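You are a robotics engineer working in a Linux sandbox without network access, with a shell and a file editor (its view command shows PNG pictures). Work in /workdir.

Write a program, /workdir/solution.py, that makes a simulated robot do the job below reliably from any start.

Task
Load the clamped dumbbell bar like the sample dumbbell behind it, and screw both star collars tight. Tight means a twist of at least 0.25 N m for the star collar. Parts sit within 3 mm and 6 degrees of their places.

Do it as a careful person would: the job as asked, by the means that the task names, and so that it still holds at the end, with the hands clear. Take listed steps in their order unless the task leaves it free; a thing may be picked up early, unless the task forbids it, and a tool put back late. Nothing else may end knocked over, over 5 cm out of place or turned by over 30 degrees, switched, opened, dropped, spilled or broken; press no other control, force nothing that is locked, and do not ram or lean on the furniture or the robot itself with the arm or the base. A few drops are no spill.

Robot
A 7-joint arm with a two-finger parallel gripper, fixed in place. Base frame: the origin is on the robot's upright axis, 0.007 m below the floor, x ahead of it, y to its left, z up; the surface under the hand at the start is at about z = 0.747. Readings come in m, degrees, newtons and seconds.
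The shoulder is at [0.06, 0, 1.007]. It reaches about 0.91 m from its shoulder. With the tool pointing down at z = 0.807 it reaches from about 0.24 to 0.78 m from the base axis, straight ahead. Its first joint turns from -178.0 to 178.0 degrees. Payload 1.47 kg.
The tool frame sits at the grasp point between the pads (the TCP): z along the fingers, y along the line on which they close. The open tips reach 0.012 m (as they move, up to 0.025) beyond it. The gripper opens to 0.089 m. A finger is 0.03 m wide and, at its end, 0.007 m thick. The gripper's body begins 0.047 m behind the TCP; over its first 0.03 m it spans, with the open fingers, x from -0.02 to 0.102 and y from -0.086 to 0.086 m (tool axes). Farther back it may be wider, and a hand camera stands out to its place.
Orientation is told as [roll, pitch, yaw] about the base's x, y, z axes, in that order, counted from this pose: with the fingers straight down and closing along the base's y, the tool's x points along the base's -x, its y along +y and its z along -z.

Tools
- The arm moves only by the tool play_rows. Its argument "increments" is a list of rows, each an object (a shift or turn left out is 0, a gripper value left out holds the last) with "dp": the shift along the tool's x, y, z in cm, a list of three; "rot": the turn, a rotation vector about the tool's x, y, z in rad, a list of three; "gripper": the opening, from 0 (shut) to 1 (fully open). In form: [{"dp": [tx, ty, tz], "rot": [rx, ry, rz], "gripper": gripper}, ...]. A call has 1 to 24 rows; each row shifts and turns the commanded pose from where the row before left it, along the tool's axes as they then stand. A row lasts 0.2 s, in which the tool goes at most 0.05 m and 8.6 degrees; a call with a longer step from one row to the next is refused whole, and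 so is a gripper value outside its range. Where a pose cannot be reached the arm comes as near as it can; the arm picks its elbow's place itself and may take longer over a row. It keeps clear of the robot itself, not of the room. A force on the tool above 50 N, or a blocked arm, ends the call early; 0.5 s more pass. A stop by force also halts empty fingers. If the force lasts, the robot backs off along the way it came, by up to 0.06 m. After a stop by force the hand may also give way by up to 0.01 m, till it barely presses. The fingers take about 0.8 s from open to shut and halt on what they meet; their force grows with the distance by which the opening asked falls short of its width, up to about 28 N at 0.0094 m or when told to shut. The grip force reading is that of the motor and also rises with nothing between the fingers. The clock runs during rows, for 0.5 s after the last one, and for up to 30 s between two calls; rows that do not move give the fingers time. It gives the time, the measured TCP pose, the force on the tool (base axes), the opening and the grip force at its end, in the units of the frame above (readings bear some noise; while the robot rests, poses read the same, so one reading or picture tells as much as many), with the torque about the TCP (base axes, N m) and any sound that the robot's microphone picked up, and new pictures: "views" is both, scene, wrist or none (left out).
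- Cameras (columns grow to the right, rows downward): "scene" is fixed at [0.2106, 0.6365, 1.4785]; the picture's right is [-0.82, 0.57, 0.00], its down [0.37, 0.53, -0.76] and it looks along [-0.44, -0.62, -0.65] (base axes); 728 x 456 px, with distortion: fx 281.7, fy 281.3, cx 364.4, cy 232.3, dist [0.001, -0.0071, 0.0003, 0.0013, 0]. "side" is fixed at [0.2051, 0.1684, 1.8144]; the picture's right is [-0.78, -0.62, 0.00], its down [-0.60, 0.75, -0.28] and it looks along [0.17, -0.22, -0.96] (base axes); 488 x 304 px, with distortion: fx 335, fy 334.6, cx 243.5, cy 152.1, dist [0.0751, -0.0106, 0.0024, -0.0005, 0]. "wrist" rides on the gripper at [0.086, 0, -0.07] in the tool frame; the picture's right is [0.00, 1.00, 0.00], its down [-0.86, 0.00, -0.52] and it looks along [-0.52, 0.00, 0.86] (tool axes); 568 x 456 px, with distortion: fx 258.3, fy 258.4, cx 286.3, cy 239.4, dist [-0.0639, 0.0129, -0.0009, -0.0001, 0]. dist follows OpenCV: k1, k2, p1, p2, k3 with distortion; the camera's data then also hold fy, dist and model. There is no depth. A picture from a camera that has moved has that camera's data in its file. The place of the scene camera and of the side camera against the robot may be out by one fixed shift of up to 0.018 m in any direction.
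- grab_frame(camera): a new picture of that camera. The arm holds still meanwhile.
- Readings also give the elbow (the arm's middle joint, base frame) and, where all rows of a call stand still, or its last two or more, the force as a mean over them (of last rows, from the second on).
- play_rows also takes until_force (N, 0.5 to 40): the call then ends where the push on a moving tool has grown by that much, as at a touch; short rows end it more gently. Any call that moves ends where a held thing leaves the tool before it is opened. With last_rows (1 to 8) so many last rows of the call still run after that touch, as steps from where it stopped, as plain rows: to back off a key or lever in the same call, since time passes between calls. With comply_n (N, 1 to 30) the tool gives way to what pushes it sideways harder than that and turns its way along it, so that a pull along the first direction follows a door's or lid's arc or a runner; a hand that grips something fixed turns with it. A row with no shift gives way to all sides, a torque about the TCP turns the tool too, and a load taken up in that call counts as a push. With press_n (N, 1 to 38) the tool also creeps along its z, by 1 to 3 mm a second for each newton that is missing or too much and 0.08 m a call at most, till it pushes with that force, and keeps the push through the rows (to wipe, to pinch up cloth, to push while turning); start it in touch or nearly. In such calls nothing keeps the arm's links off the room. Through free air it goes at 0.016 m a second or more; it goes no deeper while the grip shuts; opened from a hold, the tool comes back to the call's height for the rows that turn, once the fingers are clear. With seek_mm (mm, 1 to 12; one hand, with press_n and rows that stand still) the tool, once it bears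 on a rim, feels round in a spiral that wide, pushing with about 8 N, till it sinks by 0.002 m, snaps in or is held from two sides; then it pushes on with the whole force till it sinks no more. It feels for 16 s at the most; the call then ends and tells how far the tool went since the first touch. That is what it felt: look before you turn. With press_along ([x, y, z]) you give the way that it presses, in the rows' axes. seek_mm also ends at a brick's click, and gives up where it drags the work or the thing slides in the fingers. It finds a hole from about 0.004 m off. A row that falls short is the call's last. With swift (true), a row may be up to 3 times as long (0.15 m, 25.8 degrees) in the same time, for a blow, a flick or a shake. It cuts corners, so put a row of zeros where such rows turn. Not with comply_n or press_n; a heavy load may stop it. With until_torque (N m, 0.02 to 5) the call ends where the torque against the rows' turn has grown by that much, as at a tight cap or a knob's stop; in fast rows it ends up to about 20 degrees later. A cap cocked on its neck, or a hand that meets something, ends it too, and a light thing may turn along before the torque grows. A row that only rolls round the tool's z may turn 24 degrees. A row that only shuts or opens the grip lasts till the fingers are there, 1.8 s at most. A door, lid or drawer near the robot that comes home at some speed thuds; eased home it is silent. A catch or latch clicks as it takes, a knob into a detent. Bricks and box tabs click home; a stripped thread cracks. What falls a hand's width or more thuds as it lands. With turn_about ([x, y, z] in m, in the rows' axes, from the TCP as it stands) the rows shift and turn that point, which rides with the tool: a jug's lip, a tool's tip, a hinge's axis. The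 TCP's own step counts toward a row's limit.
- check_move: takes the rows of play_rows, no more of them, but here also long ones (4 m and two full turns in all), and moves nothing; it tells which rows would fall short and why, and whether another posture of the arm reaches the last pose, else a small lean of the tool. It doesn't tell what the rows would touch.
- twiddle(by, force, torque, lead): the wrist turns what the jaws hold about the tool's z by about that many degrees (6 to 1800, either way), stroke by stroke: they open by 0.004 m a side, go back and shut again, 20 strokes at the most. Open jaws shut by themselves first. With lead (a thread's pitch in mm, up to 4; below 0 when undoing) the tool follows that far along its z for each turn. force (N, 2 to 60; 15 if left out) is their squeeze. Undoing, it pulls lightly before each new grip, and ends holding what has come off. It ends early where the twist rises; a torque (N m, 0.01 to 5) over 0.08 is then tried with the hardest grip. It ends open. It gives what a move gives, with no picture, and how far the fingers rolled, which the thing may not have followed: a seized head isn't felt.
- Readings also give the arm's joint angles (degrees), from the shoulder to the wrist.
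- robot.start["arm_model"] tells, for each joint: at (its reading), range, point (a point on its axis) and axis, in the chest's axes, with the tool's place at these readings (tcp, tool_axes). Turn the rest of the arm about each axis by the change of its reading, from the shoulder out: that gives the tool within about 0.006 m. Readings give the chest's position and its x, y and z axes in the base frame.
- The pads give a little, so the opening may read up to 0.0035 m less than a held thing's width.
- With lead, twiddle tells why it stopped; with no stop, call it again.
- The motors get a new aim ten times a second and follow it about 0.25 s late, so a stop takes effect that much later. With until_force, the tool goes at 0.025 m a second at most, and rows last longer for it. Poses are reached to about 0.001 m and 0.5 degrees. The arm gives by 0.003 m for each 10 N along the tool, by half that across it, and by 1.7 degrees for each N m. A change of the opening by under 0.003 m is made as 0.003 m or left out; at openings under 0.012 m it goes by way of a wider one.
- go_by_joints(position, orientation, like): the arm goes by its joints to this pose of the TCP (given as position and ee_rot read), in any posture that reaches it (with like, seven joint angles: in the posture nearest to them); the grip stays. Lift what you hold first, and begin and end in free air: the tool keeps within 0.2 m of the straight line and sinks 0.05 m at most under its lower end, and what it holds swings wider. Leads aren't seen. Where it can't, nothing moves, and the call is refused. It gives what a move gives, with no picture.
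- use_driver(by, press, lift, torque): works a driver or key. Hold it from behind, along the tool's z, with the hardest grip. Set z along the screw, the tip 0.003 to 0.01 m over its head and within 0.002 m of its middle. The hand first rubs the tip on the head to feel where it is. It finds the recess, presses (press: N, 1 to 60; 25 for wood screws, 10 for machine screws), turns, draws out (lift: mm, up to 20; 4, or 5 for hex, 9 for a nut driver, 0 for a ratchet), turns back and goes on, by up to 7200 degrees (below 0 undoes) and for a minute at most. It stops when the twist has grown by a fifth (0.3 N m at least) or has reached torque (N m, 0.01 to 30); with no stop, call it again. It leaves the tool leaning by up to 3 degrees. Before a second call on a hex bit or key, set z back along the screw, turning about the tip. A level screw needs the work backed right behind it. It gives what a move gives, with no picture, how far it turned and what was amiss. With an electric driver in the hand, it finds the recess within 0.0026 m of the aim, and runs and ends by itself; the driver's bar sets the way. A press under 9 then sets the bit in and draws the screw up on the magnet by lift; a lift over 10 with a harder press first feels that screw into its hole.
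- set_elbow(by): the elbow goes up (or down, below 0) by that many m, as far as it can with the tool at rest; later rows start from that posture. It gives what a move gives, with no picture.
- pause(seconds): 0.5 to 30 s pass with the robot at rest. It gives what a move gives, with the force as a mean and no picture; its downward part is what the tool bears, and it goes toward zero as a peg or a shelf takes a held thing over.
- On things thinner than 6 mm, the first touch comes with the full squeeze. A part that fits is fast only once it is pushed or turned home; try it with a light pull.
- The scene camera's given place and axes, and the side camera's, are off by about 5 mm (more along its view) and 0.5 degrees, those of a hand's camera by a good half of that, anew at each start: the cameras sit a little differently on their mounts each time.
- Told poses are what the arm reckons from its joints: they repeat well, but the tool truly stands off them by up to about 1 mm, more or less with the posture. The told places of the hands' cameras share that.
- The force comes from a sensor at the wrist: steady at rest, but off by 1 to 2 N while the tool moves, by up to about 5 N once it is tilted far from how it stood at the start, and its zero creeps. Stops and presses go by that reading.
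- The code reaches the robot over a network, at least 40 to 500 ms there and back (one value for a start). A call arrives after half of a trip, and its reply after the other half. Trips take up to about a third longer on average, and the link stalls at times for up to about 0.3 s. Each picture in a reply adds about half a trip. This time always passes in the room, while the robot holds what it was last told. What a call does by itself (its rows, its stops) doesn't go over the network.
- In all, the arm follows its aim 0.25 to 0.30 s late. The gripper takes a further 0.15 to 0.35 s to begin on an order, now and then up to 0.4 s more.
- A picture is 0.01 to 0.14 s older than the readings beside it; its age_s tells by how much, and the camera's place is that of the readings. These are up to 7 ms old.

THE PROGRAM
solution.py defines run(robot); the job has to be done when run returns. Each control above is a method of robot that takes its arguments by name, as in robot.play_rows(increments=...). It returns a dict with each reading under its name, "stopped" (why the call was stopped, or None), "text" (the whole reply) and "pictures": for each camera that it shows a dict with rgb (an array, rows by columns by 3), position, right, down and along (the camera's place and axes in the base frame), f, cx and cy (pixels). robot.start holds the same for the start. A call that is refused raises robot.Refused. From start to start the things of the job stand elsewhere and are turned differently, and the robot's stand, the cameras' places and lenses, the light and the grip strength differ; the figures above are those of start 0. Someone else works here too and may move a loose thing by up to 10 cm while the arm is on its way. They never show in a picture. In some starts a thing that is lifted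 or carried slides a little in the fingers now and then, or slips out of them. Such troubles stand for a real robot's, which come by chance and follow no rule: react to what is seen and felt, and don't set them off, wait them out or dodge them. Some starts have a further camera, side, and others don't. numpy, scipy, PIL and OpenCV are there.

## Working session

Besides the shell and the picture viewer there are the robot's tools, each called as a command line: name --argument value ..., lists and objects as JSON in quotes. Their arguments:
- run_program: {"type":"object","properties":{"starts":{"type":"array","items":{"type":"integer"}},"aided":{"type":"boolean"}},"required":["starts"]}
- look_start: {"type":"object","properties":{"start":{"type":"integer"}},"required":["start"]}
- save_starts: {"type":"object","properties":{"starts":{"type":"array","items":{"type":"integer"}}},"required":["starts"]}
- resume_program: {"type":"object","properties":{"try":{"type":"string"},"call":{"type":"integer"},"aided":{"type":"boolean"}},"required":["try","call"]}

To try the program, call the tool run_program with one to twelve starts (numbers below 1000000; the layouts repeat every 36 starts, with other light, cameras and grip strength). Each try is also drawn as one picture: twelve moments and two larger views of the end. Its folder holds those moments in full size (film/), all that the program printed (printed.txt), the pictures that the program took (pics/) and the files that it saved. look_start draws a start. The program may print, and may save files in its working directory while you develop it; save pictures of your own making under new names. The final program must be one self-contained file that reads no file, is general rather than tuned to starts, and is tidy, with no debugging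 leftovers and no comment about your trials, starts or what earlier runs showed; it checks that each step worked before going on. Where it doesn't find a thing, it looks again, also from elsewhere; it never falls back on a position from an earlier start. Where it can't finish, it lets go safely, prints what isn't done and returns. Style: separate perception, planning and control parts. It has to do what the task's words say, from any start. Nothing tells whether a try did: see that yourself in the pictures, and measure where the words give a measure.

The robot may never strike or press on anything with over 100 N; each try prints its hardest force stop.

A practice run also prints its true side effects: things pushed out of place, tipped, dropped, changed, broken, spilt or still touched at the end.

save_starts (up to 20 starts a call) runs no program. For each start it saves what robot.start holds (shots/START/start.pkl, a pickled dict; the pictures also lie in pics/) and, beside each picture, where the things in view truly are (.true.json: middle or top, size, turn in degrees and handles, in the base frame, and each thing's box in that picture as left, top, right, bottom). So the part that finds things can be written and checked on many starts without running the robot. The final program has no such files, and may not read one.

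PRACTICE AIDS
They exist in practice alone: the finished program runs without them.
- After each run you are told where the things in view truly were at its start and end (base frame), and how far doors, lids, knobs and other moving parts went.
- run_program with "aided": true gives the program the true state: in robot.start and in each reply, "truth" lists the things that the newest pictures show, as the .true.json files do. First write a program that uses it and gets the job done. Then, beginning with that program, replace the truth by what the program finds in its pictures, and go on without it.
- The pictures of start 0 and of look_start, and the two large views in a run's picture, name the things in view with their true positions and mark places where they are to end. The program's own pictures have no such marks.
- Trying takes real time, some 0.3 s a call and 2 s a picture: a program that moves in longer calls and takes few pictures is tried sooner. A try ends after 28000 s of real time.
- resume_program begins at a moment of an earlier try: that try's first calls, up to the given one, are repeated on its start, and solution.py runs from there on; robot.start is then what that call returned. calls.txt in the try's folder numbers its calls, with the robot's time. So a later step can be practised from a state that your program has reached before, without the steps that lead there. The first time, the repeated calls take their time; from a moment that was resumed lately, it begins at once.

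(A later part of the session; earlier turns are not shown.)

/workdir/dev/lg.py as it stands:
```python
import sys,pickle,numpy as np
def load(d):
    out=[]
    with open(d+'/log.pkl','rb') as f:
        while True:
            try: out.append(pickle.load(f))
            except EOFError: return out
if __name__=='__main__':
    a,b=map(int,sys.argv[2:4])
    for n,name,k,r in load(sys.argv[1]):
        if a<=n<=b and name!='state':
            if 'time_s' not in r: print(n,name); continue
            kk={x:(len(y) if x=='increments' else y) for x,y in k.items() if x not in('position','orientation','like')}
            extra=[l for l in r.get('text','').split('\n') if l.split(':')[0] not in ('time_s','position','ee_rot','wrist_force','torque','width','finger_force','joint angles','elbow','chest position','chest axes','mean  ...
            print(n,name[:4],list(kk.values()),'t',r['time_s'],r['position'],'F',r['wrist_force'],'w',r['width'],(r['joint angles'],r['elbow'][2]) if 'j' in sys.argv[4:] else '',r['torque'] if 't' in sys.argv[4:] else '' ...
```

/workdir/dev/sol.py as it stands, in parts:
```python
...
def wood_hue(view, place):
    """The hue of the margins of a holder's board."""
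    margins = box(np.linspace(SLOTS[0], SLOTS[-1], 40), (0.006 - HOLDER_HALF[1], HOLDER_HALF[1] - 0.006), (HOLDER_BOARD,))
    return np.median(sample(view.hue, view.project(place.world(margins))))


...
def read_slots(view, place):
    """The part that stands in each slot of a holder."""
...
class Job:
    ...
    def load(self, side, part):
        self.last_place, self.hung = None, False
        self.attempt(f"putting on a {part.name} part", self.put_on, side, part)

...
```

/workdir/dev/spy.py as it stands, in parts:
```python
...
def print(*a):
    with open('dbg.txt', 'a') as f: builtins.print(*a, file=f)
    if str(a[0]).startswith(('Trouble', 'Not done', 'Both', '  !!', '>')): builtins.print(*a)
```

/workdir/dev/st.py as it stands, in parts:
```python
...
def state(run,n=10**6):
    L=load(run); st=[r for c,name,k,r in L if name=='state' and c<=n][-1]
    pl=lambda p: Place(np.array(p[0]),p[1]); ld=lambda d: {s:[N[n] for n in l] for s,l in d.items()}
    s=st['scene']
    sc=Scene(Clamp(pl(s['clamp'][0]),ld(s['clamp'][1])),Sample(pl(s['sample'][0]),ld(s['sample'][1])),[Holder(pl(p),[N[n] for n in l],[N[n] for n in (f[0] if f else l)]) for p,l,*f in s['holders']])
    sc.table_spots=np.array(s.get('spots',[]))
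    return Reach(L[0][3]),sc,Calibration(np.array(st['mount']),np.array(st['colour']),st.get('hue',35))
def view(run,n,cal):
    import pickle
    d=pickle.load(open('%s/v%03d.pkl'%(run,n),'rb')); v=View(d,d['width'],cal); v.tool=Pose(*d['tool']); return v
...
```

run_program --starts '[156,157,158,159,160,161,162,176,183,184,186,188]' --aided true

```text
start 156: the program ran to its end; ended at 1664 s after 681 calls; force stops 1, the hardest at 50 N; side effects: none; picture: runs/032_start156/film.png
truly, at the start (base frame, m): red weight plate middle [0.191, 0.502, 0.801], turned 47.0 degrees; red weight plate middle [0.095, 0.593, 0.801], turned 47.0 degrees; blue weight plate middle [0.254, 0.442, 0.79], turned 47.0 degrees; blue weight plate middle [0.127, 0.562, 0.79], turned 47.0 degrees; yellow weight plate middle [0.223, 0.472, 0.782], turned 47.0 degrees; red weight plate middle [0.47, 0.333, 0.801], turned 45.0 degrees; red weight plate middle [0.563, 0.239, 0.801], turned 45.0 degrees; blue weight plate middle [0.44, 0.365, 0.79], turned 45.0 degrees; blue weight plate middle [0.532, 0.271, 0.79], turned 45.0 degrees; yellow weight plate middle [0.594, 0.208, 0.782], turned 45.0 degrees; star collar middle [0.159, 0.532, 0.781], turned -43.0 degrees; star collar middle [0.501, 0.302, 0.781], turned -44.0 degrees; sample dumbbell middle [0.508, 0.526, 0.793], turned -63.0 degrees; slotted plate holder middle [0.175, 0.517, 0.758], turned -43.0 degrees; slotted plate holder middle [0.517, 0.286, 0.758], turned -45.0 degrees
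truly, at the end (base frame, m): red weight plate middle [0.312, 0.537, 0.839], turned -128.0 degrees; red weight plate middle [0.448, 0.429, 0.839], turned -128.0 degrees; blue weight plate middle [0.297, 0.548, 0.839], turned 52.0 degrees; blue weight plate middle [0.463, 0.417, 0.839], turned -128.0 degrees; yellow weight plate middle [0.291, 0.554, 0.839], turned -128.0 degrees; red weight plate middle [0.321, 0.529, 0.839], turned 52.0 degrees; red weight plate middle [0.439, 0.435, 0.839], turned 52.0 degrees; blue weight plate middle [0.304, 0.542, 0.839], turned 52.0 degrees; blue weight plate middle [0.455, 0.422, 0.839], turned 52.0 degrees; yellow weight plate middle [0.469, 0.412, 0.839], turned -128.0 degrees; star collar middle [0.479, 0.404, 0.841], turned -128.0 degrees; star collar middle [0.28, 0.562, 0.841], turned -128.0 degrees; slotted plate holder middle [0.175, 0.517, 0.758], turned -43.0 degrees; sample dumbbell middle [0.525, 0.535, 0.793], turned -63.0 degrees; slotted plate holder middle [0.517, 0.286, 0.758], turned -45.0 degrees; sample sign middle [0.677, 0.659, 0.826], turned -45.0 degrees
  !! call 357 t 849.7 the held thing left the tool; the commanded pose is now the measured one {'heard': 'thud'}
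Trouble in putting on a yellow part: the part has slipped out of the fingers.
Both ends are loaded like the sample and both collars are tight.

start 157: the program ran to its end; ended at 1473 s after 624 calls; force stops 0; side effects: none; picture: runs/032_start157/film.png
truly, at the start (base frame, m): red weight plate middle [0.286, 0.387, 0.804], turned 23.0 degrees; red weight plate middle [0.235, 0.508, 0.804], turned 23.0 degrees; blue weight plate middle [0.321, 0.306, 0.793], turned 23.0 degrees; blue weight plate middle [0.252, 0.468, 0.793], turned 23.0 degrees; yellow weight plate middle [0.304, 0.346, 0.785], turned 23.0 degrees; red weight plate middle [0.459, 0.199, 0.804], turned 29.0 degrees; red weight plate middle [0.522, 0.083, 0.804], turned 29.0 degrees; blue weight plate middle [0.437, 0.238, 0.793], turned 29.0 degrees; blue weight plate middle [0.501, 0.122, 0.793], turned 29.0 degrees; yellow weight plate middle [0.543, 0.044, 0.785], turned 29.0 degrees; star collar middle [0.269, 0.427, 0.784], turned -66.0 degrees; star collar middle [0.48, 0.16, 0.784], turned -60.0 degrees; slotted plate holder middle [0.278, 0.407, 0.761], turned -67.0 degrees; slotted plate holder middle [0.49, 0.141, 0.761], turned -61.0 degrees; sample dumbbell middle [0.527, 0.533, 0.795], turned -34.0 degrees
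truly, at the end (base frame, m): red weight plate middle [0.46, 0.43, 0.842], turned -146.0 degrees; red weight plate middle [0.453, 0.439, 0.842], turned 34.0 degrees; blue weight plate middle [0.443, 0.455, 0.842], turned -146.0 degrees; blue weight plate middle [0.448, 0.448, 0.842], turned -146.0 degrees; yellow weight plate middle [0.438, 0.462, 0.842], turned -146.0 degrees; red weight plate middle [0.544, 0.305, 0.842], turned 34.0 degrees; red weight plate middle [0.55, 0.296, 0.842], turned 34.0 degrees; blue weight plate middle [0.556, 0.288, 0.842], turned 34.0 degrees; blue weight plate middle [0.561, 0.28, 0.842], turned 34.0 degrees; yellow weight plate middle [0.566, 0.273, 0.842], turned -146.0 degrees; star collar middle [0.431, 0.473, 0.843], turned -146.0 degrees; star collar middle [0.573, 0.262, 0.843], turned 34.0 degrees; sample dumbbell middle [0.527, 0.533, 0.795], turned -34.0 degrees; slotted plate holder middle [0.278, 0.407, 0.761], turned -67.0 degrees; sample sign middle [0.781, 0.538, 0.829], turned -68.0 degrees; slotted plate holder middle [0.49, 0.141, 0.761], turned -61.0 degrees
  !! call 76 t 157.6 stopped in row 16: the held thing left the tool; the commanded pose is now the measured one {'heard': 'thud'}
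Trouble in putting on a red part: the part has slipped out of the fingers.
  !! call 205 t 465.9 stopped in row 17: the held thing left the tool; the commanded pose is now the measured one {}
Trouble in putting on a yellow part: the part has slipped out of the fingers.
  !! call 299 t 673.2 stopped in row 6: the held thing left the tool; the commanded pose is now the measured one {'heard': 'thud'}
Trouble in putting on a red part: the part has slipped out of the fingers.
Both ends are loaded like the sample and both collars are tight.

start 158: the program ran to its end; ended at 1425 s after 590 calls; force stops 1, the hardest at 50 N; side effects: none; picture: runs/032_start158/film.png
truly, at the start (base frame, m): red weight plate middle [0.274, 0.519, 0.792], turned 42.0 degrees; red weight plate middle [0.186, 0.617, 0.792], turned 42.0 degrees; blue weight plate middle [0.333, 0.454, 0.781], turned 42.0 degrees; blue weight plate middle [0.215, 0.584, 0.781], turned 42.0 degrees; yellow weight plate middle [0.303, 0.486, 0.773], turned 42.0 degrees; red weight plate middle [0.397, 0.296, 0.792], turned 27.0 degrees; red weight plate middle [0.456, 0.178, 0.792], turned 27.0 degrees; blue weight plate middle [0.377, 0.335, 0.781], turned 27.0 degrees; blue weight plate middle [0.436, 0.217, 0.781], turned 27.0 degrees; yellow weight plate middle [0.476, 0.138, 0.773], turned 27.0 degrees; star collar middle [0.245, 0.552, 0.772], turned -47.0 degrees; star collar middle [0.417, 0.256, 0.772], turned -62.0 degrees; slotted plate holder middle [0.259, 0.535, 0.749], turned -48.0 degrees
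truly, at the end (base frame, m): red weight plate middle [0.448, 0.462, 0.83], turned -143.0 degrees; red weight plate middle [0.442, 0.47, 0.83], turned -143.0 degrees; blue weight plate middle [0.435, 0.478, 0.83], turned 37.0 degrees; blue weight plate middle [0.43, 0.486, 0.83], turned -144.0 degrees; yellow weight plate middle [0.425, 0.492, 0.83], turned 37.0 degrees; red weight plate middle [0.538, 0.34, 0.83], turned 37.0 degrees; red weight plate middle [0.544, 0.331, 0.83], turned 37.0 degrees; blue weight plate middle [0.555, 0.316, 0.83], turned 37.0 degrees; blue weight plate middle [0.55, 0.323, 0.83], turned 36.0 degrees; yellow weight plate middle [0.56, 0.309, 0.83], turned 36.0 degrees; star collar middle [0.417, 0.503, 0.831], turned -143.0 degrees; star collar middle [0.568, 0.299, 0.831], turned 37.0 degrees; slotted plate holder middle [0.427, 0.237, 0.749], turned -63.0 degrees; sample dumbbell middle [0.617, 0.524, 0.783], turned -49.0 degrees; sample sign middle [0.789, 0.589, 0.817], turned -53.0 degrees
Both ends are loaded like the sample and both collars are tight.

start 159: the program ran to its end; ended at 1476 s after 593 calls; force stops 0; side effects: none; picture: runs/032_start159/film.png
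truly, at the start (base frame, m): red weight plate middle [0.361, 0.216, 0.794], turned -16.0 degrees; red weight plate middle [0.396, 0.343, 0.794], turned -16.0 degrees; blue weight plate middle [0.337, 0.131, 0.783], turned -16.0 degrees; blue weight plate middle [0.385, 0.3, 0.783], turned -16.0 degrees; yellow weight plate middle [0.349, 0.173, 0.776], turned -16.0 degrees; red weight plate middle [0.413, -0.097, 0.794], turned 1.0 degrees; red weight plate middle [0.416, -0.229, 0.794], turned 1.0 degrees; blue weight plate middle [0.411, -0.053, 0.783], turned 1.0 degrees; blue weight plate middle [0.415, -0.185, 0.783], turned 1.0 degrees; yellow weight plate middle [0.417, -0.273, 0.776], turned 1.0 degrees; star collar middle [0.373, 0.258, 0.775], turned -105.0 degrees; star collar middle [0.414, -0.141, 0.775], turned -87.0 degrees; slotted plate holder middle [0.367, 0.237, 0.751], turned -106.0 degrees
truly, at the end (base frame, m): red weight plate middle [0.539, 0.153, 0.833], turned -173.0 degrees; red weight plate middle [0.538, 0.164, 0.833], turned -173.0 degrees; blue weight plate middle [0.535, 0.183, 0.833], turned -173.0 degrees; blue weight plate middle [0.537, 0.174, 0.833], turned -173.0 degrees; yellow weight plate middle [0.534, 0.191, 0.833], turned -173.0 degrees; red weight plate middle [0.556, 0.003, 0.833], turned 7.0 degrees; red weight plate middle [0.558, -0.008, 0.833], turned -173.0 degrees; blue weight plate middle [0.559, -0.018, 0.833], turned 7.0 degrees; blue weight plate middle [0.56, -0.027, 0.833], turned -173.0 degrees; yellow weight plate middle [0.561, -0.035, 0.833], turned 7.0 degrees; star collar middle [0.533, 0.204, 0.834], turned -173.0 degrees; star collar middle [0.562, -0.048, 0.834], turned 7.0 degrees; slotted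 plate holder middle [0.367, 0.237, 0.751], turned -106.0 degrees; sample dumbbell middle [0.717, 0.117, 0.786], turned -73.0 degrees; sample sign middle [0.869, 0.149, 0.82], turned -84.0 degrees; slotted plate holder middle [0.414, -0.163, 0.751], turned -89.0 degrees
  !! call 323 t 770.3 stopped in row 19: the held thing left the tool; the commanded pose is now the measured one {}
Trouble in putting on a yellow part: the part has slipped out of the fingers.
Both ends are loaded like the sample and both collars are tight.

start 160: the program ran to its end; ended at 1510 s after 578 calls; force stops 0; side effects: none; picture: runs/032_start160/film.png
truly, at the start (base frame, m): red weight plate middle [0.334, 0.493, 0.794], turned 14.0 degrees; red weight plate middle [0.303, 0.621, 0.794], turned 14.0 degrees; blue weight plate middle [0.355, 0.408, 0.783], turned 14.0 degrees; blue weight plate middle [0.313, 0.579, 0.783], turned 14.0 degrees; yellow weight plate middle [0.344, 0.45, 0.775], turned 14.0 degrees; red weight plate middle [0.503, 0.21, 0.794], turned 14.0 degrees; red weight plate middle [0.535, 0.082, 0.794], turned 14.0 degrees; blue weight plate middle [0.493, 0.252, 0.783], turned 14.0 degrees; blue weight plate middle [0.524, 0.124, 0.783], turned 14.0 degrees; yellow weight plate middle [0.545, 0.039, 0.775], turned 14.0 degrees; star collar middle [0.324, 0.536, 0.774], turned -76.0 degrees; star collar middle [0.514, 0.167, 0.774], turned -75.0 degrees; slotted plate holder middle [0.519, 0.146, 0.751], turned -76.0 degrees
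truly, at the end (base frame, m): red weight plate middle [0.462, 0.453, 0.832], turned -147.0 degrees; red weight plate middle [0.456, 0.462, 0.832], turned -147.0 degrees; blue weight plate middle [0.451, 0.47, 0.832], turned -147.0 degrees; blue weight plate middle [0.446, 0.478, 0.832], turned -147.0 degrees; yellow weight plate middle [0.441, 0.485, 0.832], turned -147.0 degrees; red weight plate middle [0.545, 0.326, 0.832], turned 33.0 degrees; red weight plate middle [0.551, 0.317, 0.832], turned 33.0 degrees; blue weight plate middle [0.557, 0.309, 0.832], turned 33.0 degrees; blue weight plate middle [0.561, 0.301, 0.832], turned 33.0 degrees; yellow weight plate middle [0.566, 0.294, 0.832], turned 33.0 degrees; star collar middle [0.434, 0.496, 0.833], turned -147.0 degrees; star collar middle [0.573, 0.284, 0.833], turned 33.0 degrees; slotted plate holder middle [0.329, 0.514, 0.751], turned -76.0 degrees; sample dumbbell middle [0.571, 0.564, 0.785], turned -38.0 degrees; sample sign middle [0.77, 0.593, 0.819], turned -54.0 degrees; slotted plate holder middle [0.519, 0.146, 0.751], turned -76.0 degrees
Both ends are loaded like the sample and both collars are tight.

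start 161: the program ran to its end; ended at 1558 s after 649 calls; force stops 0; side effects: none; picture: runs/032_start161/film.png
truly, at the start (base frame, m): red weight plate middle [0.209, 0.595, 0.791], turned 57.0 degrees; red weight plate middle [0.098, 0.667, 0.791], turned 57.0 degrees; blue weight plate middle [0.282, 0.547, 0.78], turned 57.0 degrees; blue weight plate middle [0.135, 0.643, 0.78], turned 57.0 degrees; yellow weight plate middle [0.246, 0.571, 0.772], turned 57.0 degrees; red weight plate middle [0.563, 0.346, 0.791], turned 40.0 degrees; red weight plate middle [0.648, 0.245, 0.791], turned 40.0 degrees; blue weight plate middle [0.535, 0.38, 0.78], turned 40.0 degrees; blue weight plate middle [0.62, 0.279, 0.78], turned 40.0 degrees; yellow weight plate middle [0.676, 0.211, 0.772], turned 40.0 degrees; star collar middle [0.172, 0.619, 0.771], turned -32.0 degrees; star collar middle [0.591, 0.313, 0.771], turned -49.0 degrees; slotted plate holder middle [0.19, 0.607, 0.748], turned -33.0 degrees
truly, at the end (base frame, m): red weight plate middle [0.371, 0.543, 0.829], turned 48.0 degrees; red weight plate middle [0.363, 0.55, 0.83], turned -132.0 degrees; blue weight plate middle [0.355, 0.557, 0.829], turned 48.0 degrees; blue weight plate middle [0.349, 0.563, 0.829], turned -132.0 degrees; yellow weight plate middle [0.342, 0.568, 0.829], turned 48.0 degrees; red weight plate middle [0.483, 0.442, 0.829], turned 48.0 degrees; red weight plate middle [0.491, 0.435, 0.829], turned 48.0 degrees; blue weight plate middle [0.499, 0.428, 0.83], turned -132.0 degrees; blue weight plate middle [0.506, 0.422, 0.829], turned 48.0 degrees; yellow weight plate middle [0.512, 0.417, 0.829], turned -132.0 degrees; star collar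 middle [0.332, 0.577, 0.831], turned -132.0 degrees; star collar middle [0.522, 0.408, 0.831], turned -132.0 degrees; sample dumbbell middle [0.433, 0.671, 0.783], turned -24.0 degrees; slotted plate holder middle [0.181, 0.588, 0.748], turned -33.0 degrees; sample sign middle [0.688, 0.712, 0.816], turned -40.0 degrees
Both ends are loaded like the sample and both collars are tight.

start 162: the program ran to its end; ended at 1081 s after 458 calls; force stops 0; side effects: none; picture: runs/032_start162/film.png
truly, at the start (base frame, m): red weight plate middle [0.2, 0.457, 0.796], turned 24.0 degrees; red weight plate middle [0.147, 0.578, 0.796], turned 24.0 degrees; blue weight plate middle [0.235, 0.376, 0.785], turned 24.0 degrees; blue weight plate middle [0.165, 0.538, 0.785], turned 24.0 degrees; yellow weight plate middle [0.218, 0.417, 0.778], turned 24.0 degrees; red weight plate middle [0.394, 0.263, 0.796], turned 56.0 degrees; red weight plate middle [0.504, 0.19, 0.796], turned 56.0 degrees; blue weight plate middle [0.358, 0.287, 0.785], turned 56.0 degrees; blue weight plate middle [0.468, 0.214, 0.785], turned 56.0 degrees; yellow weight plate middle [0.541, 0.166, 0.778], turned 56.0 degrees; star collar middle [0.183, 0.497, 0.777], turned -66.0 degrees; star collar middle [0.431, 0.239, 0.777], turned -32.0 degrees; slotted plate holder middle [0.191, 0.477, 0.753], turned -66.0 degrees
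truly, at the end (base frame, m): red weight plate middle [0.38, 0.445, 0.835], turned -137.0 degrees; red weight plate middle [0.49, 0.326, 0.835], turned -137.0 degrees; blue weight plate middle [0.366, 0.46, 0.835], turned -137.0 degrees; blue weight plate middle [0.503, 0.312, 0.835], turned -137.0 degrees; yellow weight plate middle [0.218, 0.416, 0.778], turned 24.0 degrees; red weight plate middle [0.373, 0.453, 0.835], turned 43.0 degrees; red weight plate middle [0.482, 0.334, 0.835], turned -137.0 degrees; blue weight plate middle [0.36, 0.467, 0.835], turned 43.0 degrees; blue weight plate middle [0.497, 0.318, 0.835], turned -137.0 degrees; yellow weight plate middle [0.354, 0.473, 0.835], turned 43.0 degrees; star collar middle [0.183, 0.497, 0.777], turned 111.0 degrees; star collar middle [0.345, 0.483, 0.836], turned -137.0 degrees; sample dumbbell middle [0.484, 0.563, 0.788], turned -42.0 degrees; slotted plate holder middle [0.191, 0.477, 0.753], turned -66.0 degrees; slotted plate holder middle [0.449, 0.226, 0.753], turned -34.0 degrees; sample sign middle [0.632, 0.658, 0.822], turned -43.0 degrees
Trouble in putting on a yellow part: no yellow part is left in the holders.
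Trouble in putting on a yellow part: no yellow part is left in the holders.
Trouble in putting on a yellow part: no yellow part is left in the holders.
Trouble in putting on a yellow part: no yellow part is left in the holders.
Trouble in putting on a yellow part: no yellow part is left in the holders.
Trouble in putting on a yellow part: no yellow part is left in the holders.
Not done: putting on a yellow part has failed, so an end of the bar lacks parts.

start 176: the program ran to its end; ended at 1434 s after 615 calls; force stops 0; side effects: none; picture: runs/032_start176/film.png
truly, at the start (base frame, m): red weight plate middle [0.213, 0.506, 0.798], turned 28.0 degrees; red weight plate middle [0.151, 0.623, 0.798], turned 28.0 degrees; blue weight plate middle [0.254, 0.428, 0.787], turned 28.0 degrees; blue weight plate middle [0.172, 0.584, 0.787], turned 28.0 degrees; yellow weight plate middle [0.233, 0.467, 0.779], turned 28.0 degrees; red weight plate middle [0.36, 0.28, 0.798], turned 56.0 degrees; red weight plate middle [0.469, 0.206, 0.798], turned 56.0 degrees; blue weight plate middle [0.323, 0.305, 0.787], turned 56.0 degrees; blue weight plate middle [0.433, 0.231, 0.787], turned 56.0 degrees; yellow weight plate middle [0.506, 0.182, 0.779], turned 56.0 degrees; star collar middle [0.192, 0.545, 0.778], turned -62.0 degrees; star collar middle [0.396, 0.256, 0.778], turned -32.0 degrees; slotted plate holder middle [0.415, 0.243, 0.755], turned -34.0 degrees
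truly, at the end (base frame, m): red weight plate middle [0.316, 0.547, 0.836], turned -127.0 degrees; red weight plate middle [0.307, 0.554, 0.836], turned -127.0 degrees; blue weight plate middle [0.46, 0.439, 0.836], turned 53.0 degrees; blue weight plate middle [0.299, 0.56, 0.836], turned -127.0 degrees; yellow weight plate middle [0.467, 0.434, 0.836], turned 53.0 degrees; red weight plate middle [0.436, 0.457, 0.836], turned 53.0 degrees; red weight plate middle [0.446, 0.45, 0.836], turned -127.0 degrees; blue weight plate middle [0.453, 0.444, 0.836], turned 53.0 degrees; blue weight plate middle [0.292, 0.565, 0.836], turned -127.0 degrees; yellow weight plate middle [0.285, 0.57, 0.836], turned -127.0 degrees; star collar middle [0.274, 0.578, 0.837], turned 53.0 degrees; star collar middle [0.478, 0.426, 0.837], turned 53.0 degrees; slotted plate holder middle [0.415, 0.243, 0.755], turned -34.0 degrees; sample dumbbell middle [0.51, 0.644, 0.789], turned -30.0 degrees; slotted plate holder middle [0.203, 0.525, 0.755], turned -62.0 degrees; sample sign middle [0.59, 0.778, 0.823], turned -36.0 degrees
Trouble in putting on a blue part: the plate stops 8 mm short of its place.
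Both ends are loaded like the sample and both collars are tight.

start 183: the program ran to its end; ended at 1434 s after 628 calls; force stops 0; side effects: none; picture: runs/032_start183/film.png
truly, at the start (base frame, m): red weight plate middle [0.184, 0.585, 0.804], turned 37.0 degrees; red weight plate middle [0.104, 0.69, 0.804], turned 37.0 degrees; blue weight plate middle [0.238, 0.516, 0.793], turned 37.0 degrees; blue weight plate middle [0.131, 0.655, 0.793], turned 37.0 degrees; yellow weight plate middle [0.211, 0.551, 0.785], turned 37.0 degrees; red weight plate middle [0.402, 0.417, 0.804], turned 65.0 degrees; red weight plate middle [0.522, 0.361, 0.804], turned 65.0 degrees; blue weight plate middle [0.362, 0.436, 0.793], turned 65.0 degrees; blue weight plate middle [0.482, 0.379, 0.793], turned 65.0 degrees; yellow weight plate middle [0.561, 0.342, 0.785], turned 65.0 degrees; star collar middle [0.158, 0.62, 0.785], turned -52.0 degrees; star collar middle [0.442, 0.398, 0.785], turned -24.0 degrees; slotted plate holder middle [0.171, 0.603, 0.761], turned -53.0 degrees; slotted plate holder middle [0.462, 0.389, 0.761], turned -25.0 degrees
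truly, at the end (base frame, m): red weight plate middle [0.27, 0.662, 0.843], turned 54.0 degrees; red weight plate middle [0.261, 0.668, 0.843], turned 54.0 degrees; blue weight plate middle [0.417, 0.557, 0.843], turned -126.0 degrees; blue weight plate middle [0.252, 0.674, 0.843], turned 54.0 degrees; yellow weight plate middle [0.424, 0.552, 0.843], turned 54.0 degrees; red weight plate middle [0.393, 0.574, 0.843], turned 54.0 degrees; red weight plate middle [0.402, 0.568, 0.843], turned -126.0 degrees; blue weight plate middle [0.41, 0.562, 0.843], turned 54.0 degrees; blue weight plate middle [0.245, 0.679, 0.843], turned 54.0 degrees; yellow weight plate middle [0.238, 0.684, 0.843], turned 55.0 degrees; star collar middle [0.228, 0.692, 0.844], turned 54.0 degrees; star collar middle [0.434, 0.544, 0.844], turned 54.0 degrees; slotted plate holder middle [0.462, 0.389, 0.761], turned -25.0 degrees; sample dumbbell middle [0.381, 0.818, 0.796], turned -38.0 degrees; slotted plate holder middle [0.171, 0.603, 0.761], turned -53.0 degrees; sample sign middle [0.536, 0.901, 0.829], turned -35.0 degrees
Both ends are loaded like the sample and both collars are tight.

start 184: the program ran to its end; ended at 2007 s after 774 calls; force stops 0; side effects: none; picture: runs/032_start184/film.png
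truly, at the start (base frame, m): red weight plate middle [0.088, 0.518, 0.792], turned 53.0 degrees; red weight plate middle [-0.017, 0.598, 0.792], turned 53.0 degrees; blue weight plate middle [0.158, 0.464, 0.781], turned 53.0 degrees; blue weight plate middle [0.018, 0.571, 0.781], turned 53.0 degrees; yellow weight plate middle [0.123, 0.491, 0.773], turned 53.0 degrees; red weight plate middle [0.275, 0.382, 0.792], turned 78.0 degrees; red weight plate middle [0.404, 0.355, 0.792], turned 78.0 degrees; blue weight plate middle [0.232, 0.391, 0.781], turned 78.0 degrees; blue weight plate middle [0.361, 0.364, 0.781], turned 78.0 degrees; yellow weight plate middle [0.447, 0.346, 0.773], turned 78.0 degrees; star collar middle [0.053, 0.544, 0.772], turned -37.0 degrees; star collar middle [0.318, 0.373, 0.772], turned -10.0 degrees; slotted plate holder middle [0.34, 0.369, 0.749], turned -12.0 degrees; slotted plate holder middle [0.071, 0.531, 0.749], turned -37.0 degrees
truly, at the end (base frame, m): red weight plate middle [0.235, 0.582, 0.83], turned 53.0 degrees; red weight plate middle [0.226, 0.589, 0.83], turned -127.0 degrees; blue weight plate middle [0.218, 0.595, 0.83], turned -128.0 degrees; blue weight plate middle [0.211, 0.6, 0.83], turned -127.0 degrees; yellow weight plate middle [0.204, 0.605, 0.83], turned 53.0 degrees; red weight plate middle [0.363, 0.483, 0.83], turned 53.0 degrees; red weight plate middle [0.355, 0.49, 0.83], turned -127.0 degrees; blue weight plate middle [0.378, 0.472, 0.83], turned 52.0 degrees; blue weight plate middle [0.372, 0.478, 0.83], turned -127.0 degrees; yellow weight plate middle [0.385, 0.467, 0.83], turned -127.0 degrees; star collar middle [0.194, 0.613, 0.831], turned -128.0 degrees; star collar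 middle [0.396, 0.459, 0.831], turned 52.0 degrees; slotted plate holder middle [0.071, 0.531, 0.749], turned -37.0 degrees; sample dumbbell middle [0.366, 0.685, 0.783], turned -22.0 degrees; slotted plate holder middle [0.34, 0.369, 0.749], turned -12.0 degrees; sample sign middle [0.521, 0.788, 0.817], turned -38.0 degrees
  !! call 47 t 92.4 stopped in row 6: the held thing left the tool; the commanded pose is now the measured one {'heard': 'thud'}
Trouble in putting on a red part: the part has slipped out of the fingers.
  !! call 243 t 595.2 stopped in row 4: the held thing left the tool; the commanded pose is now the measured one {}
Trouble in putting on a yellow part: the part has slipped out of the fingers.
  !! call 503 t 1248.7 stopped in row 9: the held thing left the tool; the commanded pose is now the measured one {}
Trouble in putting on a collar part: the part has slipped out of the fingers.
Both ends are loaded like the sample and both collars are tight.

start 186: the program ran to its end; ended at 1804 s after 768 calls; force stops 0; side effects: none; picture: runs/032_start186/film.png
truly, at the start (base frame, m): red weight plate middle [0.441, 0.577, 0.787], turned 17.0 degrees; red weight plate middle [0.402, 0.703, 0.787], turned 17.0 degrees; blue weight plate middle [0.466, 0.493, 0.776], turned 17.0 degrees; blue weight plate middle [0.415, 0.661, 0.776], turned 17.0 degrees; yellow weight plate middle [0.453, 0.535, 0.768], turned 17.0 degrees; red weight plate middle [0.497, 0.231, 0.787], turned 58.0 degrees; red weight plate middle [0.609, 0.161, 0.787], turned 58.0 degrees; blue weight plate middle [0.459, 0.254, 0.776], turned 58.0 degrees; blue weight plate middle [0.571, 0.185, 0.776], turned 58.0 degrees; yellow weight plate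 middle [0.646, 0.138, 0.768], turned 58.0 degrees; star collar middle [0.428, 0.619, 0.767], turned -72.0 degrees; star collar middle [0.534, 0.208, 0.767], turned -30.0 degrees; slotted plate holder middle [0.553, 0.196, 0.744], turned -32.0 degrees
truly, at the end (base frame, m): red weight plate middle [0.558, 0.465, 0.825], turned 35.0 degrees; red weight plate middle [0.552, 0.474, 0.825], turned 35.0 degrees; blue weight plate middle [0.655, 0.323, 0.825], turned -145.0 degrees; blue weight plate middle [0.546, 0.482, 0.825], turned 35.0 degrees; yellow weight plate middle [0.536, 0.497, 0.825], turned -146.0 degrees; red weight plate middle [0.65, 0.331, 0.825], turned -145.0 degrees; red weight plate middle [0.644, 0.341, 0.825], turned -145.0 degrees; blue weight plate middle [0.541, 0.489, 0.825], turned 35.0 degrees; blue weight plate middle [0.661, 0.316, 0.825], turned -145.0 degrees; yellow weight plate middle [0.665, 0.309, 0.825], turned -145.0 degrees; star collar middle [0.529, 0.507, 0.826], turned 35.0 degrees; star collar middle [0.673, 0.298, 0.826], turned 34.0 degrees; sample dumbbell middle [0.741, 0.419, 0.778], turned -84.0 degrees; slotted plate holder middle [0.553, 0.196, 0.744], turned -32.0 degrees; sample sign middle [0.828, 0.648, 0.812], turned -56.0 degrees
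  !! call 354 t 802.0 stopped in row 14: the held thing left the tool; the commanded pose is now the measured one {'heard': 'thud'}
Trouble in putting on a blue part: the part has slipped out of the fingers.
Both ends are loaded like the sample and both collars are tight.

start 188: the program ran to its end; ended at 1710 s after 626 calls; force stops 0; side effects: none; picture: runs/032_start188/film.png
truly, at the start (base frame, m): red weight plate middle [0.271, 0.298, 0.788], turned 7.0 degrees; red weight plate middle [0.254, 0.428, 0.788], turned 7.0 degrees; blue weight plate middle [0.282, 0.21, 0.777], turned 7.0 degrees; blue weight plate middle [0.259, 0.385, 0.777], turned 7.0 degrees; yellow weight plate middle [0.276, 0.254, 0.769], turned 7.0 degrees; red weight plate middle [0.403, 0.025, 0.788], turned 8.0 degrees; red weight plate middle [0.421, -0.106, 0.788], turned 8.0 degrees; blue weight plate middle [0.397, 0.069, 0.777], turned 8.0 degrees; blue weight plate middle [0.415, -0.062, 0.777], turned 8.0 degrees; yellow weight plate middle [0.426, -0.15, 0.769], turned 8.0 degrees; star collar middle [0.265, 0.341, 0.768], turned -82.0 degrees; star collar middle [0.409, -0.019, 0.768], turned -81.0 degrees; slotted plate holder middle [0.412, -0.041, 0.745], turned -82.0 degrees; sample dumbbell middle [0.625, 0.077, 0.78], turned -103.0 degrees
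truly, at the end (base frame, m): red weight plate middle [0.488, 0.264, 0.826], turned -166.0 degrees; red weight plate middle [0.486, 0.274, 0.826], turned -166.0 degrees; blue weight plate middle [0.483, 0.284, 0.826], turned -166.0 degrees; blue weight plate middle [0.481, 0.293, 0.826], turned -166.0 degrees; yellow weight plate middle [0.479, 0.301, 0.826], turned -166.0 degrees; red weight plate middle [0.524, 0.117, 0.826], turned 14.0 degrees; red weight plate middle [0.527, 0.106, 0.826], turned -166.0 degrees; blue weight plate middle [0.529, 0.097, 0.826], turned 14.0 degrees; blue weight plate middle [0.531, 0.088, 0.826], turned 14.0 degrees; yellow weight plate middle [0.534, 0.08, 0.826], turned -166.0 degrees; star collar middle [0.476, 0.314, 0.827], turned -166.0 degrees; star collar middle [0.536, 0.067, 0.828], turned 14.0 degrees; slotted plate holder middle [0.268, 0.319, 0.745], turned -83.0 degrees; sample dumbbell middle [0.625, 0.077, 0.78], turned -103.0 degrees; sample sign middle [0.828, 0.268, 0.813], turned -84.0 degrees; slotted plate holder middle [0.412, -0.041, 0.745], turned -82.0 degrees
  !! call 74 t 179.8 stopped in row 20: the held thing left the tool; the commanded pose is now the measured one {'heard': 'thud'}
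Trouble in putting on a red part: the part has slipped out of the fingers.
Both ends are loaded like the sample and both collars are tight.
```

```bash
cd /workdir && head -20 runs/032_start162/dbg.txt; cat src/c_fit.py; cat dev/hard.py
```

```text
== t=0 call 0 finding the things ()
overview 60 0.55
overview 46 0.51
load -1 ['red', 'red', 'blue', 'blue', 'yellow']
load 1 ['red', 'red', 'blue', 'blue', 'yellow']
holder ['blue', None, 'red', 'collar', 'blue', 'red']
holder ['yellow', 'red', 'blue', 'collar', 'red', 'blue']
survey [0.96 0.85 0.94 0.94]
== t=50 call 31 putting on a red part (1,)
  confirm 0.97 [0.  0.2 0. ] -0.1
  took w=10.9 [-0.33  0.   -4.52]
  reached 88.0 of 88.0 [-0.5  0.  45.2] [ 0.1 -0.4  0.1]
  short 0.2
== t=127 call 60 putting on a red part (1,)
  confirm 0.92 [0.2 0.1 0. ] 0.0
  took w=10.9 [-0.35 -0.15 -4.62]
  reached 98.7 of 99.0 [ 0.   0.  45.8] [ 0.3  0.  -0.1]
  short 0.2
== t=189 call 84 putting on a blue part (1,)
  confirm 0.92 [0.2 0.1 0. ] 0.1


def upper_rim(part, x, height):
    return ring(x, part.radius - 0.005, height, np.linspace(-80, 80, 7))


def holder_pattern(search, yaw):
    half_x, half_y = HOLDER_HALF
    plates = [np.max([search.share(plate.name, upper_rim(plate, x, plate.stand), yaw) for plate in PLATES], axis=0)
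              for x in SLOTS]
    board = box(np.linspace(0.006 - half_x, half_x - 0.006, 13), np.linspace(0.006 - half_y, half_y - 0.006, 3),
                (HOLDER_BOARD,))
    around = rim_of_rectangle(half_x + 0.008, half_y + 0.008, HOLDER_BOARD, 9)
    return (0.3 * np.mean(plates, axis=0) + 0.4 * search.share("wood", board, yaw)
            + 0.5 * search.share("any", board, yaw) - 0.5 * search.share("any", around, yaw)
            - 0.5 * search.share("wood", around, yaw))


def sample_pattern(search, yaw):
    ends = [search.share("plate", np.vstack([upper_rim(BLUE, side * (BAR_SHOULDER + depth), RED.radius)
                                             for depth in (0.004, 0.012)]), yaw) for side in (-1, 1)]
    handle = box(np.linspace(-0.06, 0.06, 9), (-0.02, 0.02), (RED.radius, 1.8 * RED.radius))
    around = box((-0.1, -0.08, -0.06, 0.06, 0.08, 0.1), (-0.04, 0, 0.04), (HOLDER_BOARD,))
    return np.minimum(*ends) - search.share("any", handle, yaw) - search.share("wood", around, yaw)


# A convex piece of a thing. With no colour it only hides others; below floor its outline is hidden.
Solid = namedtuple("Solid", "corners colour floor", defaults=(None, -np.inf))


def part_solid(part, x, height, floor=-np.inf):
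    corners = disc(x - part.thickness / 2, x + part.thickness / 2, part.radius, height)
    return Solid(corners, part.name if part in PLATES else None, floor)


def bar_solids(height, loads):
    solids = []
    for side, load in loads.items():
        solids += [Solid(disc(side * start, side * end, radius, height)) for start, end, radius in BAR_SECTIONS]
        for part, outer in zip(load, BAR_SHOULDER + np.cumsum([part.thickness for part in load])):
            solids.append(part_solid(part, side * (outer - part.thickness / 2), height))
    return solids


@dataclass
class Sample:
    """loads holds, for the ends -1 and 1, the parts from the inside out."""
    place: Place
    loads: dict = field(default_factory=lambda: {-1: [], 1: []})
    pattern = staticmethod(sample_pattern)

    def solids(self):
        return [Solid(disc(-CLAMP_HEAD[0], CLAMP_HEAD[0], GRIP_RADIUS, RED.radius)), *bar_solids(RED.radius, self.loads)]

    def trim(self):
        return []

    def outline(self):
        return np.vstack([solid.corners for solid in self.solids()])


class Clamp(Sample):
    def solids(self):
        return [Solid(block(*CLAMP_FOOT[:2], 0, CLAMP_FOOT[2], CLAMP_BEVEL), "blue"),
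                Solid(block(*CLAMP_HEAD[:2], CLAMP_NECK, CLAMP_HEAD[2], CLAMP_BEVEL), "blue", BAR_HEIGHT),
                Solid(block(*CLAMP_HEAD[:2], CLAMP_FOOT[2], CLAMP_NECK)),
                *bar_solids(BAR_HEIGHT, self.loads)]

    def trim(self):
        """A collar stands at the start of its thread till it is tightened."""
        return [part_solid(COLLAR, side * (THREAD_START + COLLAR.thickness / 2), BAR_HEIGHT)
                for side, load in self.loads.items() if COLLAR in load]


@dataclass
class Holder:
    """For each slot, parts holds the part in it or None, and frames the part that its frame is made for."""
    place: Place
    parts: list = field(default_factory=list)
    frames: list = field(default_factory=list)
    pattern = staticmethod(holder_pattern)

    def solids(self):
        return [Solid(block(*HOLDER_HALF, 0.002, HOLDER_BOARD), "wood"),
                *(part_solid(part, x, part.stand, HOLDER_WALLS) for x, part in zip(SLOTS, self.parts) if part)]

    def trim(self):
        """Solids that the hand must avoid but that show no clear outline."""
        return [Solid(block(part.thickness / 2 + 0.006, frame_length(part) / 2, 0, HOLDER_BOARD + 0.38 * part.radius)
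                      + (x, 0, 0), "wood") for x, part in zip(SLOTS, self.frames) if part]

    def outline(self):
        parts = [solid.corners for solid in self.solids()[1:]]
        return np.vstack([rim_of_rectangle(*HOLDER_HALF, 0.005, 25), *parts])

    def middle(self, slot):
        return self.place.world((SLOTS[slot], 0, self.parts[slot].stand))


# Points of a thing's outline in its own axes, their normals in the picture, and where the picture shows them.
Edges = namedtuple("Edges", "view thing points normals pixels found")


def outline_points(corners, pixels):
    """Evenly spaced points round a solid's outline, with their outward normals in the picture."""
    first = hull(pixels)
    second = np.roll(first, -1)
    sides = pixels[second] - pixels[first]
    ends = np.r_[0, np.cumsum(np.linalg.norm(sides, axis=1))]
    side, share = np.divmod(np.interp(np.arange(0, min(ends[-1], 3000), 3), ends, np.arange(len(ends))), 1)
    side = side.astype(int)
    normals = unit(sides[side] @ [[0, -1], [1, 0]])
    normals *= np.sign(np.sum(normals * (pixels[first[side]] - pixels.mean(0)), axis=1, keepdims=True))
    return corners[first[side]] + share[:, None] * (corners[second] - corners[first])[side], normals


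def find_step(image, pixels, normals, span):
    """Along each normal, how far off the steepest fall of the image lies, and whether there is one."""
    offsets = np.arange(-span - 1, span + 1.01, 0.5)
    lines = pixels[:, None] + offsets[:, None] * normals[:, None]
    profile = np.mean([sample(image, lines + aside * normals[:, None, ::-1] * (1, -1)) for aside in (-1, 0, 1)], 0)
    fall = profile[:, :-4] - profile[:, 4:]
    best = np.argmax(fall * (1 - 0.4 * (offsets[2:-2] / span) ** 2), axis=1).clip(1, fall.shape[1] - 2)
    before, peak, after = (fall[np.arange(len(best)), best + k] for k in (-1, 0, 1))
    nudge = (after - before) / np.maximum(2 * (2 * peak - before - after), 1e-6)
    return offsets[best + 2] + 0.5 * nudge.clip(-1, 1), (peak > 0.035) & (np.abs(nudge) <= 1.5)


def find_edges(view, things, span):
    """Look within span pixels of each outline that should be in sight for the edge of its colour."""
    camera, axes = view.pose()
    pieces = []
    for thing in things:
        for solid in thing.solids():
            world = thing.place.world(solid.corners)
            if ((world - camera) @ axes[:, 2]).min() > 0.02:
                is_flat = np.ptp(solid.corners[:, 2]) < 0.012
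                pieces.append((is_flat + np.linalg.norm(world.mean(0) - camera), thing, solid, view.project(world)))
    pieces.sort(key=lambda piece: -piece[0])
    owner = np.zeros(view.clear.shape, np.uint8)
    for number, piece in enumerate(pieces, 1):
        paint(owner, piece[3], number)
    colours = np.array(["table"] + [str(piece[2].colour) for piece in pieces])

    def owner_at(at):
        return map_coordinates(owner, at[:, ::-1].T, order=0)

    for number, (_, thing, solid, corner_pixels) in enumerate(pieces, 1):
        if solid.colour is None:
            continue
        points, normals = outline_points(solid.corners, corner_pixels)
        pixels = view.project(thing.place.world(points))
        shown = (points[:, 2] > solid.floor) & (owner_at(pixels - 2 * normals) == number)
        for beyond in (-3, 2, 4):
            shown &= sample(view.clear, pixels + beyond * normals) > 0.99
        shown &= ~np.isin(colours[owner_at(pixels + 3 * normals)], (solid.colour, "None"))
        if shown.any():
            offsets, found = find_step(view.tint[solid.colour], pixels[shown], normals[shown], span)
            yield Edges(view, thing, points[shown], normals[shown], pixels[shown] + offsets[:, None] * normals[shown],
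                        found)


def misfit(edges, place, mount):
    return np.sum((edges.pixels - edges.view.project(place.world(edges.points), mount)) * edges.normals, axis=1)


def fit(views, things, others=(), calibrate=False):
    """Shift and turn the things till their outlines lie on the pictures' edges.

    With calibrate the table's height and the camera's error on its mount are fitted too.
    Returns, for each thing, the share of its outline that the pictures bear out.
    """
    calibration = views[0].calibration
    scales = np.r_[np.tile((0.02, 0.02, 0.2), len(things)), (0.02, *[0.003] * 3, *[0.006] * 3) * calibrate]
    for span in (8, 5, 3, 3):
        edges = [(index, piece) for view in views for piece in find_edges(view, [*things, *others], span)
                 for index, thing in enumerate(things) if piece.thing is thing]

        def apply(values):
            moves, common = np.split(np.r_[values * scales, np.zeros(7)], [3 * len(things)])
            return ([thing.place.shifted(np.array([x, y, common[0], yaw]))
                     for thing, (x, y, yaw) in zip(things, moves.reshape(-1, 3))], calibration.mount + common[1:7])

        def residuals(values):
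            places, mount = apply(values)
            priors = [0.1 * values, mount / scales[-6:]] if calibrate else [0.1 * values]
            return np.concatenate([misfit(piece, places[index], mount)[piece.found] for index, piece in edges] + priors)

        places, calibration.mount = apply(least_squares(residuals, np.zeros(len(scales)), loss="cauchy",
                                                        f_scale=span / 6, max_nfev=15).x)
        for thing, place in zip(things, places):
            thing.place = place
    borne_out = [[[False]] for _ in things]
    for index, piece in edges:
        borne_out[index].append(piece.found & (np.abs(misfit(piece, places[index], calibration.mount)) < 1.5))
    return [float(np.mean(np.concatenate(flags))) for flags in borne_out]


def table_colour(view, middle):
    """The colour cast, from the commonest colour round this point of the table."""
    steps = np.linspace(-0.2, 0.2, 30)
    pixels = view.project(middle + box(steps, steps, (0,)))
    columns, rows = pixels[sample(view.clear, pixels) > 0.99].astype(int).T
    colours = view.rgb[rows, columns] + 1
    return np.median(colours / colours.mean(1, keepdims=True), axis=0).clip(0.8, 1.2)


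def wood_hue(view, place):
    """The hue of the margins of a holder's board."""
    margins = box(np.linspace(SLOTS[0], SLOTS[-1], 40), (0.006 - HOLDER_HALF[1], HOLDER_HALF[1] - 0.006), (HOLDER_BOARD,))
    return np.median(sample(view.hue, view.project(place.world(margins))))


def seen_share(view, colour, points):
    """The share of these points that show the colour, as far as they are in sight."""
    clear = sample(view.clear, view.project(points))
    return np.sum(clear * sample(view.colour[colour], view.project(points)), -1) / (np.sum(clear, -1) + 0.01)


def read_slots(view, place):
    """The part that stands in each slot of a holder."""
    parts = []
    for x in SLOTS:
        shares = {plate: seen_share(view, plate.name, place.world(upper_rim(plate, x, plate.stand)))
                  for plate in PLATES}
        shares[COLLAR] = 0.5 - 0.5 * seen_share(view, "any", place.world(upper_rim(COLLAR, x, COLLAR.stand)))
        best = max(shares, key=shares.get)
        parts.append(best if shares[best] > 0.25 else None)
    return parts


def read_load(view, place, side):
    """The plates on one end of the sample, seen edge on, and the sample's place as their outer face tells it."""
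    distances, step = np.linspace(BAR_SHOULDER - 0.03, BAR_TIP, 200, retstep=True)
    camera = place.local(view.pose()[0])
    facing = np.degrees(np.arctan2(camera[1], camera[2] - RED.radius)) + np.linspace(-35, 35, 9)
    shares = np.array([seen_share(view, plate.name, place.world([ring(x, plate.radius, RED.radius, facing)
                                                                 for x in side * distances])) for plate in PLATES])
    load, reached, outer_face = [], distances[0], BAR_SHOULDER
    for index, run in groupby(np.where(shares.max(0) > 0.3, shares.argmax(0), -1)):
        length = step * len(list(run))
        reached += length
        if index >= 0 and length > 0.003:
            count = length / PLATES[index].thickness
            if abs(count - round(count)) > 0.42:
                return [], place
            load, outer_face = load + [PLATES[index]] * round(count), reached
    excess = outer_face - BAR_SHOULDER - sum(plate.thickness for plate in load)
    return load, Place(place.world((side * excess, 0, 0)), place.yaw)


def held_middle(view, tool, plate):
    """Where a plate has slid to in the fingers, in the tool's axes. Seen edge on, it is smooth between sharp ends."""
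    camera, angles = tool.local(view.pose()[0]) * (1, 0, 1), np.radians(np.arange(-70, 0, 0.1))
    fan = camera + 0.14 * (np.outer(np.sin(angles), X) + np.outer(np.cos(angles), Z))
    pixels = view.project(tool.world([fan + aside * Y for aside in np.linspace(-0.002, 0.002, 5)]))
    logs = np.log([sample(channel, pixels).mean(0) + 40 for channel in cv2.split(view.rgb)])
    sharpness = np.tanh(np.linalg.norm(np.roll(logs, 3, 1) - np.roll(logs, -3, 1), axis=0) / 0.3)
    slides = box(np.linspace(-0.005, 0.005, 41), (0,), np.linspace(-0.002, 0.026, 113))
    sights = plate.reach * Z + slides - camera
    bearings = np.arctan2(sights[:, 0], sights[:, 2])
    spreads = np.arcsin((plate.radius + RIM_HALO) / np.linalg.norm(sights, axis=1))
    scores = -(slides[:, 0] / 0.005) ** 2 - 5 * np.abs(slides[:, 2])
    for end in (-1, 1):
        edge, *inside = (np.interp(bearings + end * (spreads - np.radians(inset)), angles, sharpness)
                         for inset in (0, *np.arange(1.2, 4, 0.3)))
        scores += edge - 0.7 * np.max(inside, axis=0)
    return plate.reach * Z + slides[scores.argmax()]


@dataclass
class Scene:
    clamp: Clamp
    sample: Sample
    holders: list
    table_spots: np.ndarray = None

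    @property
    def loose(self):
        return [self.sample, *self.holders]

    @property
    def things(self):
        return [self.clamp, *self.loose]

    def besides(self, thing):
        return [other for other in self.things if other is not thing]

    def on_bar(self, side, distance):
        return self.clamp.place.world((side * distance, 0, BAR_HEIGHT))

    def inward(self, side):
        return -side * self.clamp.place.along

    def stack_face(self, side):
        """How far from the bar's middle the next part will bear."""
        return BAR_SHOULDER + sum(part.thickness for part in self.clamp.loads[side])

    def seat(self, side):
        """How far from the bar's middle the collar will bear."""
        return BAR_SHOULDER + sum(part.thickness for part in self.sample.loads[side][:-1])
from st import *
import glob
for R in sorted(sum((glob.glob('runs/%s*'%a) for a in sys.argv[1:]),[])):
    for n,name,k,r in load(R):
        s=r.get('stopped')
        if s and 'as much as was asked' not in s: print(R,n,s[:110],r['position'],r['wrist_force'])
```

```bash
cd /workdir && cat > dev/h50.py <<'E'
import sys; from lg import load
for R in sys.argv[1:]:
    L=[x for x in load(R) if x[1]!='state' and 'time_s' in x[3]]
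    for i,(c,name,k,r) in enumerate(L):
        if 'passed its limit' in (r.get('stopped') or ''):
            print(R)
            for c,name,k,r in L[i-2:i+2]:
                print('  ',c,len(k.get('increments',[])),k.get('until_force'),k.get('until_torque'),r['position'],r['wrist_force'],r['width'],(r['stopped'] or '')[:70])
E
dev/py dev/h50.py runs/03[012]*; grep -B8 -A8 Trouble runs/032_start176/dbg.txt
```

```text
runs/031_start145
   114 24 10 None [0.5161, -0.106, 0.8521] [-0.5, -0.9, 0.2] 0.0327 
   115 9 10 None [0.516, -0.1048, 0.8519] [-0.4, -1.0, 0.1] 0.0327 stopped in row 5: the force on the tool changed by as much as was aske
   116 2 None None [0.5158, -0.1053, 0.8521] [-0.4, -0.1, 0.1] 0.0327 stopped in row 1: the force on the tool passed its limit at 50 N (the 
   117 6 None None [0.5158, -0.1057, 0.929] [-0.3, -0.1, 0.0] 0.0327 
runs/032_start156
   453 12 None None [0.5091, 0.3767, 0.8479] [0.5, 1.5, -0.9] 0.05 
   454 4 None None [0.5064, 0.3785, 0.8474] [0.6, 1.6, -0.9] 0.05 
   455 16 4.2 None [0.4976, 0.3843, 0.8484] [-1.3, 3.0, -0.3] 0.05 stopped in row 12: the force on the tool passed its limit at 50 N (the
   456 3 None None [0.4994, 0.3828, 0.8481] [0.4, 1.5, -1.2] 0.05 
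runs/032_start158
   173 12 None None [0.59, 0.2652, 0.8386] [0.0, 0.3, -1.6] 0.05 
   174 4 None None [0.588, 0.2676, 0.8386] [-0.2, 0.0, -2.1] 0.05 
   175 16 4.2 None [0.582, 0.2751, 0.8378] [0.0, 0.5, -1.6] 0.05 stopped in row 13: the force on the tool passed its limit at 50 N (the
   176 3 None None [0.5819, 0.2751, 0.8377] [0.1, 0.5, -1.7] 0.05 
  took w=8.8 [-1.23 -0.32 -2.61]
  reached 109.9 of 110.0 [-0.3  0.  40.8] [-0.5 -0.1 -0. ]
  short 0.2
== t=250 call 117 putting on a blue part (-1,)
  confirm 0.96 [0.2 0.9 0. ] 0.0
  took w=8.8 [-1.09 -0.17 -2.78]
  reached 118.8 of 119.0 [ 0.7  0.  42.5] [-0.4  0.   0.1]
  short 7.5
Trouble in putting on a blue part: the plate stops 8 mm short of its place.
== t=319 call 149 putting on a blue part (-1,)
  again Sample 0.99 [-0.3 -0.6  0. ] 0.1
  again Holder 0.97 [-0.3 -0.9  0. ] 0.0
  again Holder 0.95 [-0.3 -0.1  0. ] -0.0
  short -0.0
== t=354 call 164 putting on a yellow part (-1,)
  confirm 0.90 [0.5 1.1 0. ] -0.0
  took w=8.0 [-1.62 -0.35 -1.41]
```

```bash
cd /workdir && cat > tmp/a.py <<'E'
import sys,glob,re; from lg import load
for R in sorted(glob.glob('runs/02[2-9]*')+glob.glob('runs/03*')):
    try: L=load(R)
    except Exception: continue
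    t=[r for c,n,k,r in L if n!='state' and 'text' in r][-1]['text']
    m=re.search('stops so far.*',t)
    if m: print(R,m.group(0))
E
dev/py tmp/a.py; ls runs/032_start162/v0[0-3]*; cat > tmp/a.py <<'E'
from st import *
R='runs/032_start162'
reach,sc,cal=state(R,31)
print(cal)
ims=[]
for n in (25,28,31):
  try: v=view(R,n,cal)
  except Exception as e: continue
  for h in sc.holders:
    print(n,wood_hue(v,h.place),[p and p.name for p in read_slots(v,h.place)])
E
dev/py tmp/a.py
```

```text
runs/022_start92 stops so far: 1, the hardest at 50 N
runs/022_start93 stops so far: 1, the hardest at 50 N
runs/022_start95 stops so far: 1, the hardest at 50 N
runs/023_start101 stops so far: 1, the hardest at 50 N
runs/023_start96 stops so far: 2
runs/023_start97 stops so far: 1
runs/031_start145 stops so far: 1, the hardest at 50 N
runs/032_start156 stops so far: 1, the hardest at 50 N
runs/032_start158 stops so far: 1, the hardest at 50 N
runs/032_start162/v004.pkl
runs/032_start162/v007.pkl
runs/032_start162/v011.pkl
runs/032_start162/v013.pkl
runs/032_start162/v015.pkl
runs/032_start162/v017.pkl
runs/032_start162/v019.pkl
runs/032_start162/v021.pkl
runs/032_start162/v023.pkl
runs/032_start162/v027.pkl
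runs/032_start162/v031.pkl
runs/032_start162/v035.pkl
Calibration(mount=array([ 0.002, -0.002,  0.005,  0.002,  0.001,  0.001]), table_colour=array([1.009, 1.067, 0.924]), wood_hue=49.86328887939453)
31 0.0 ['blue', 'collar', 'collar', 'collar', 'collar', 'collar']
31 49.939068 ['yellow', 'red', 'blue', 'collar', 'red', 'blue']
```

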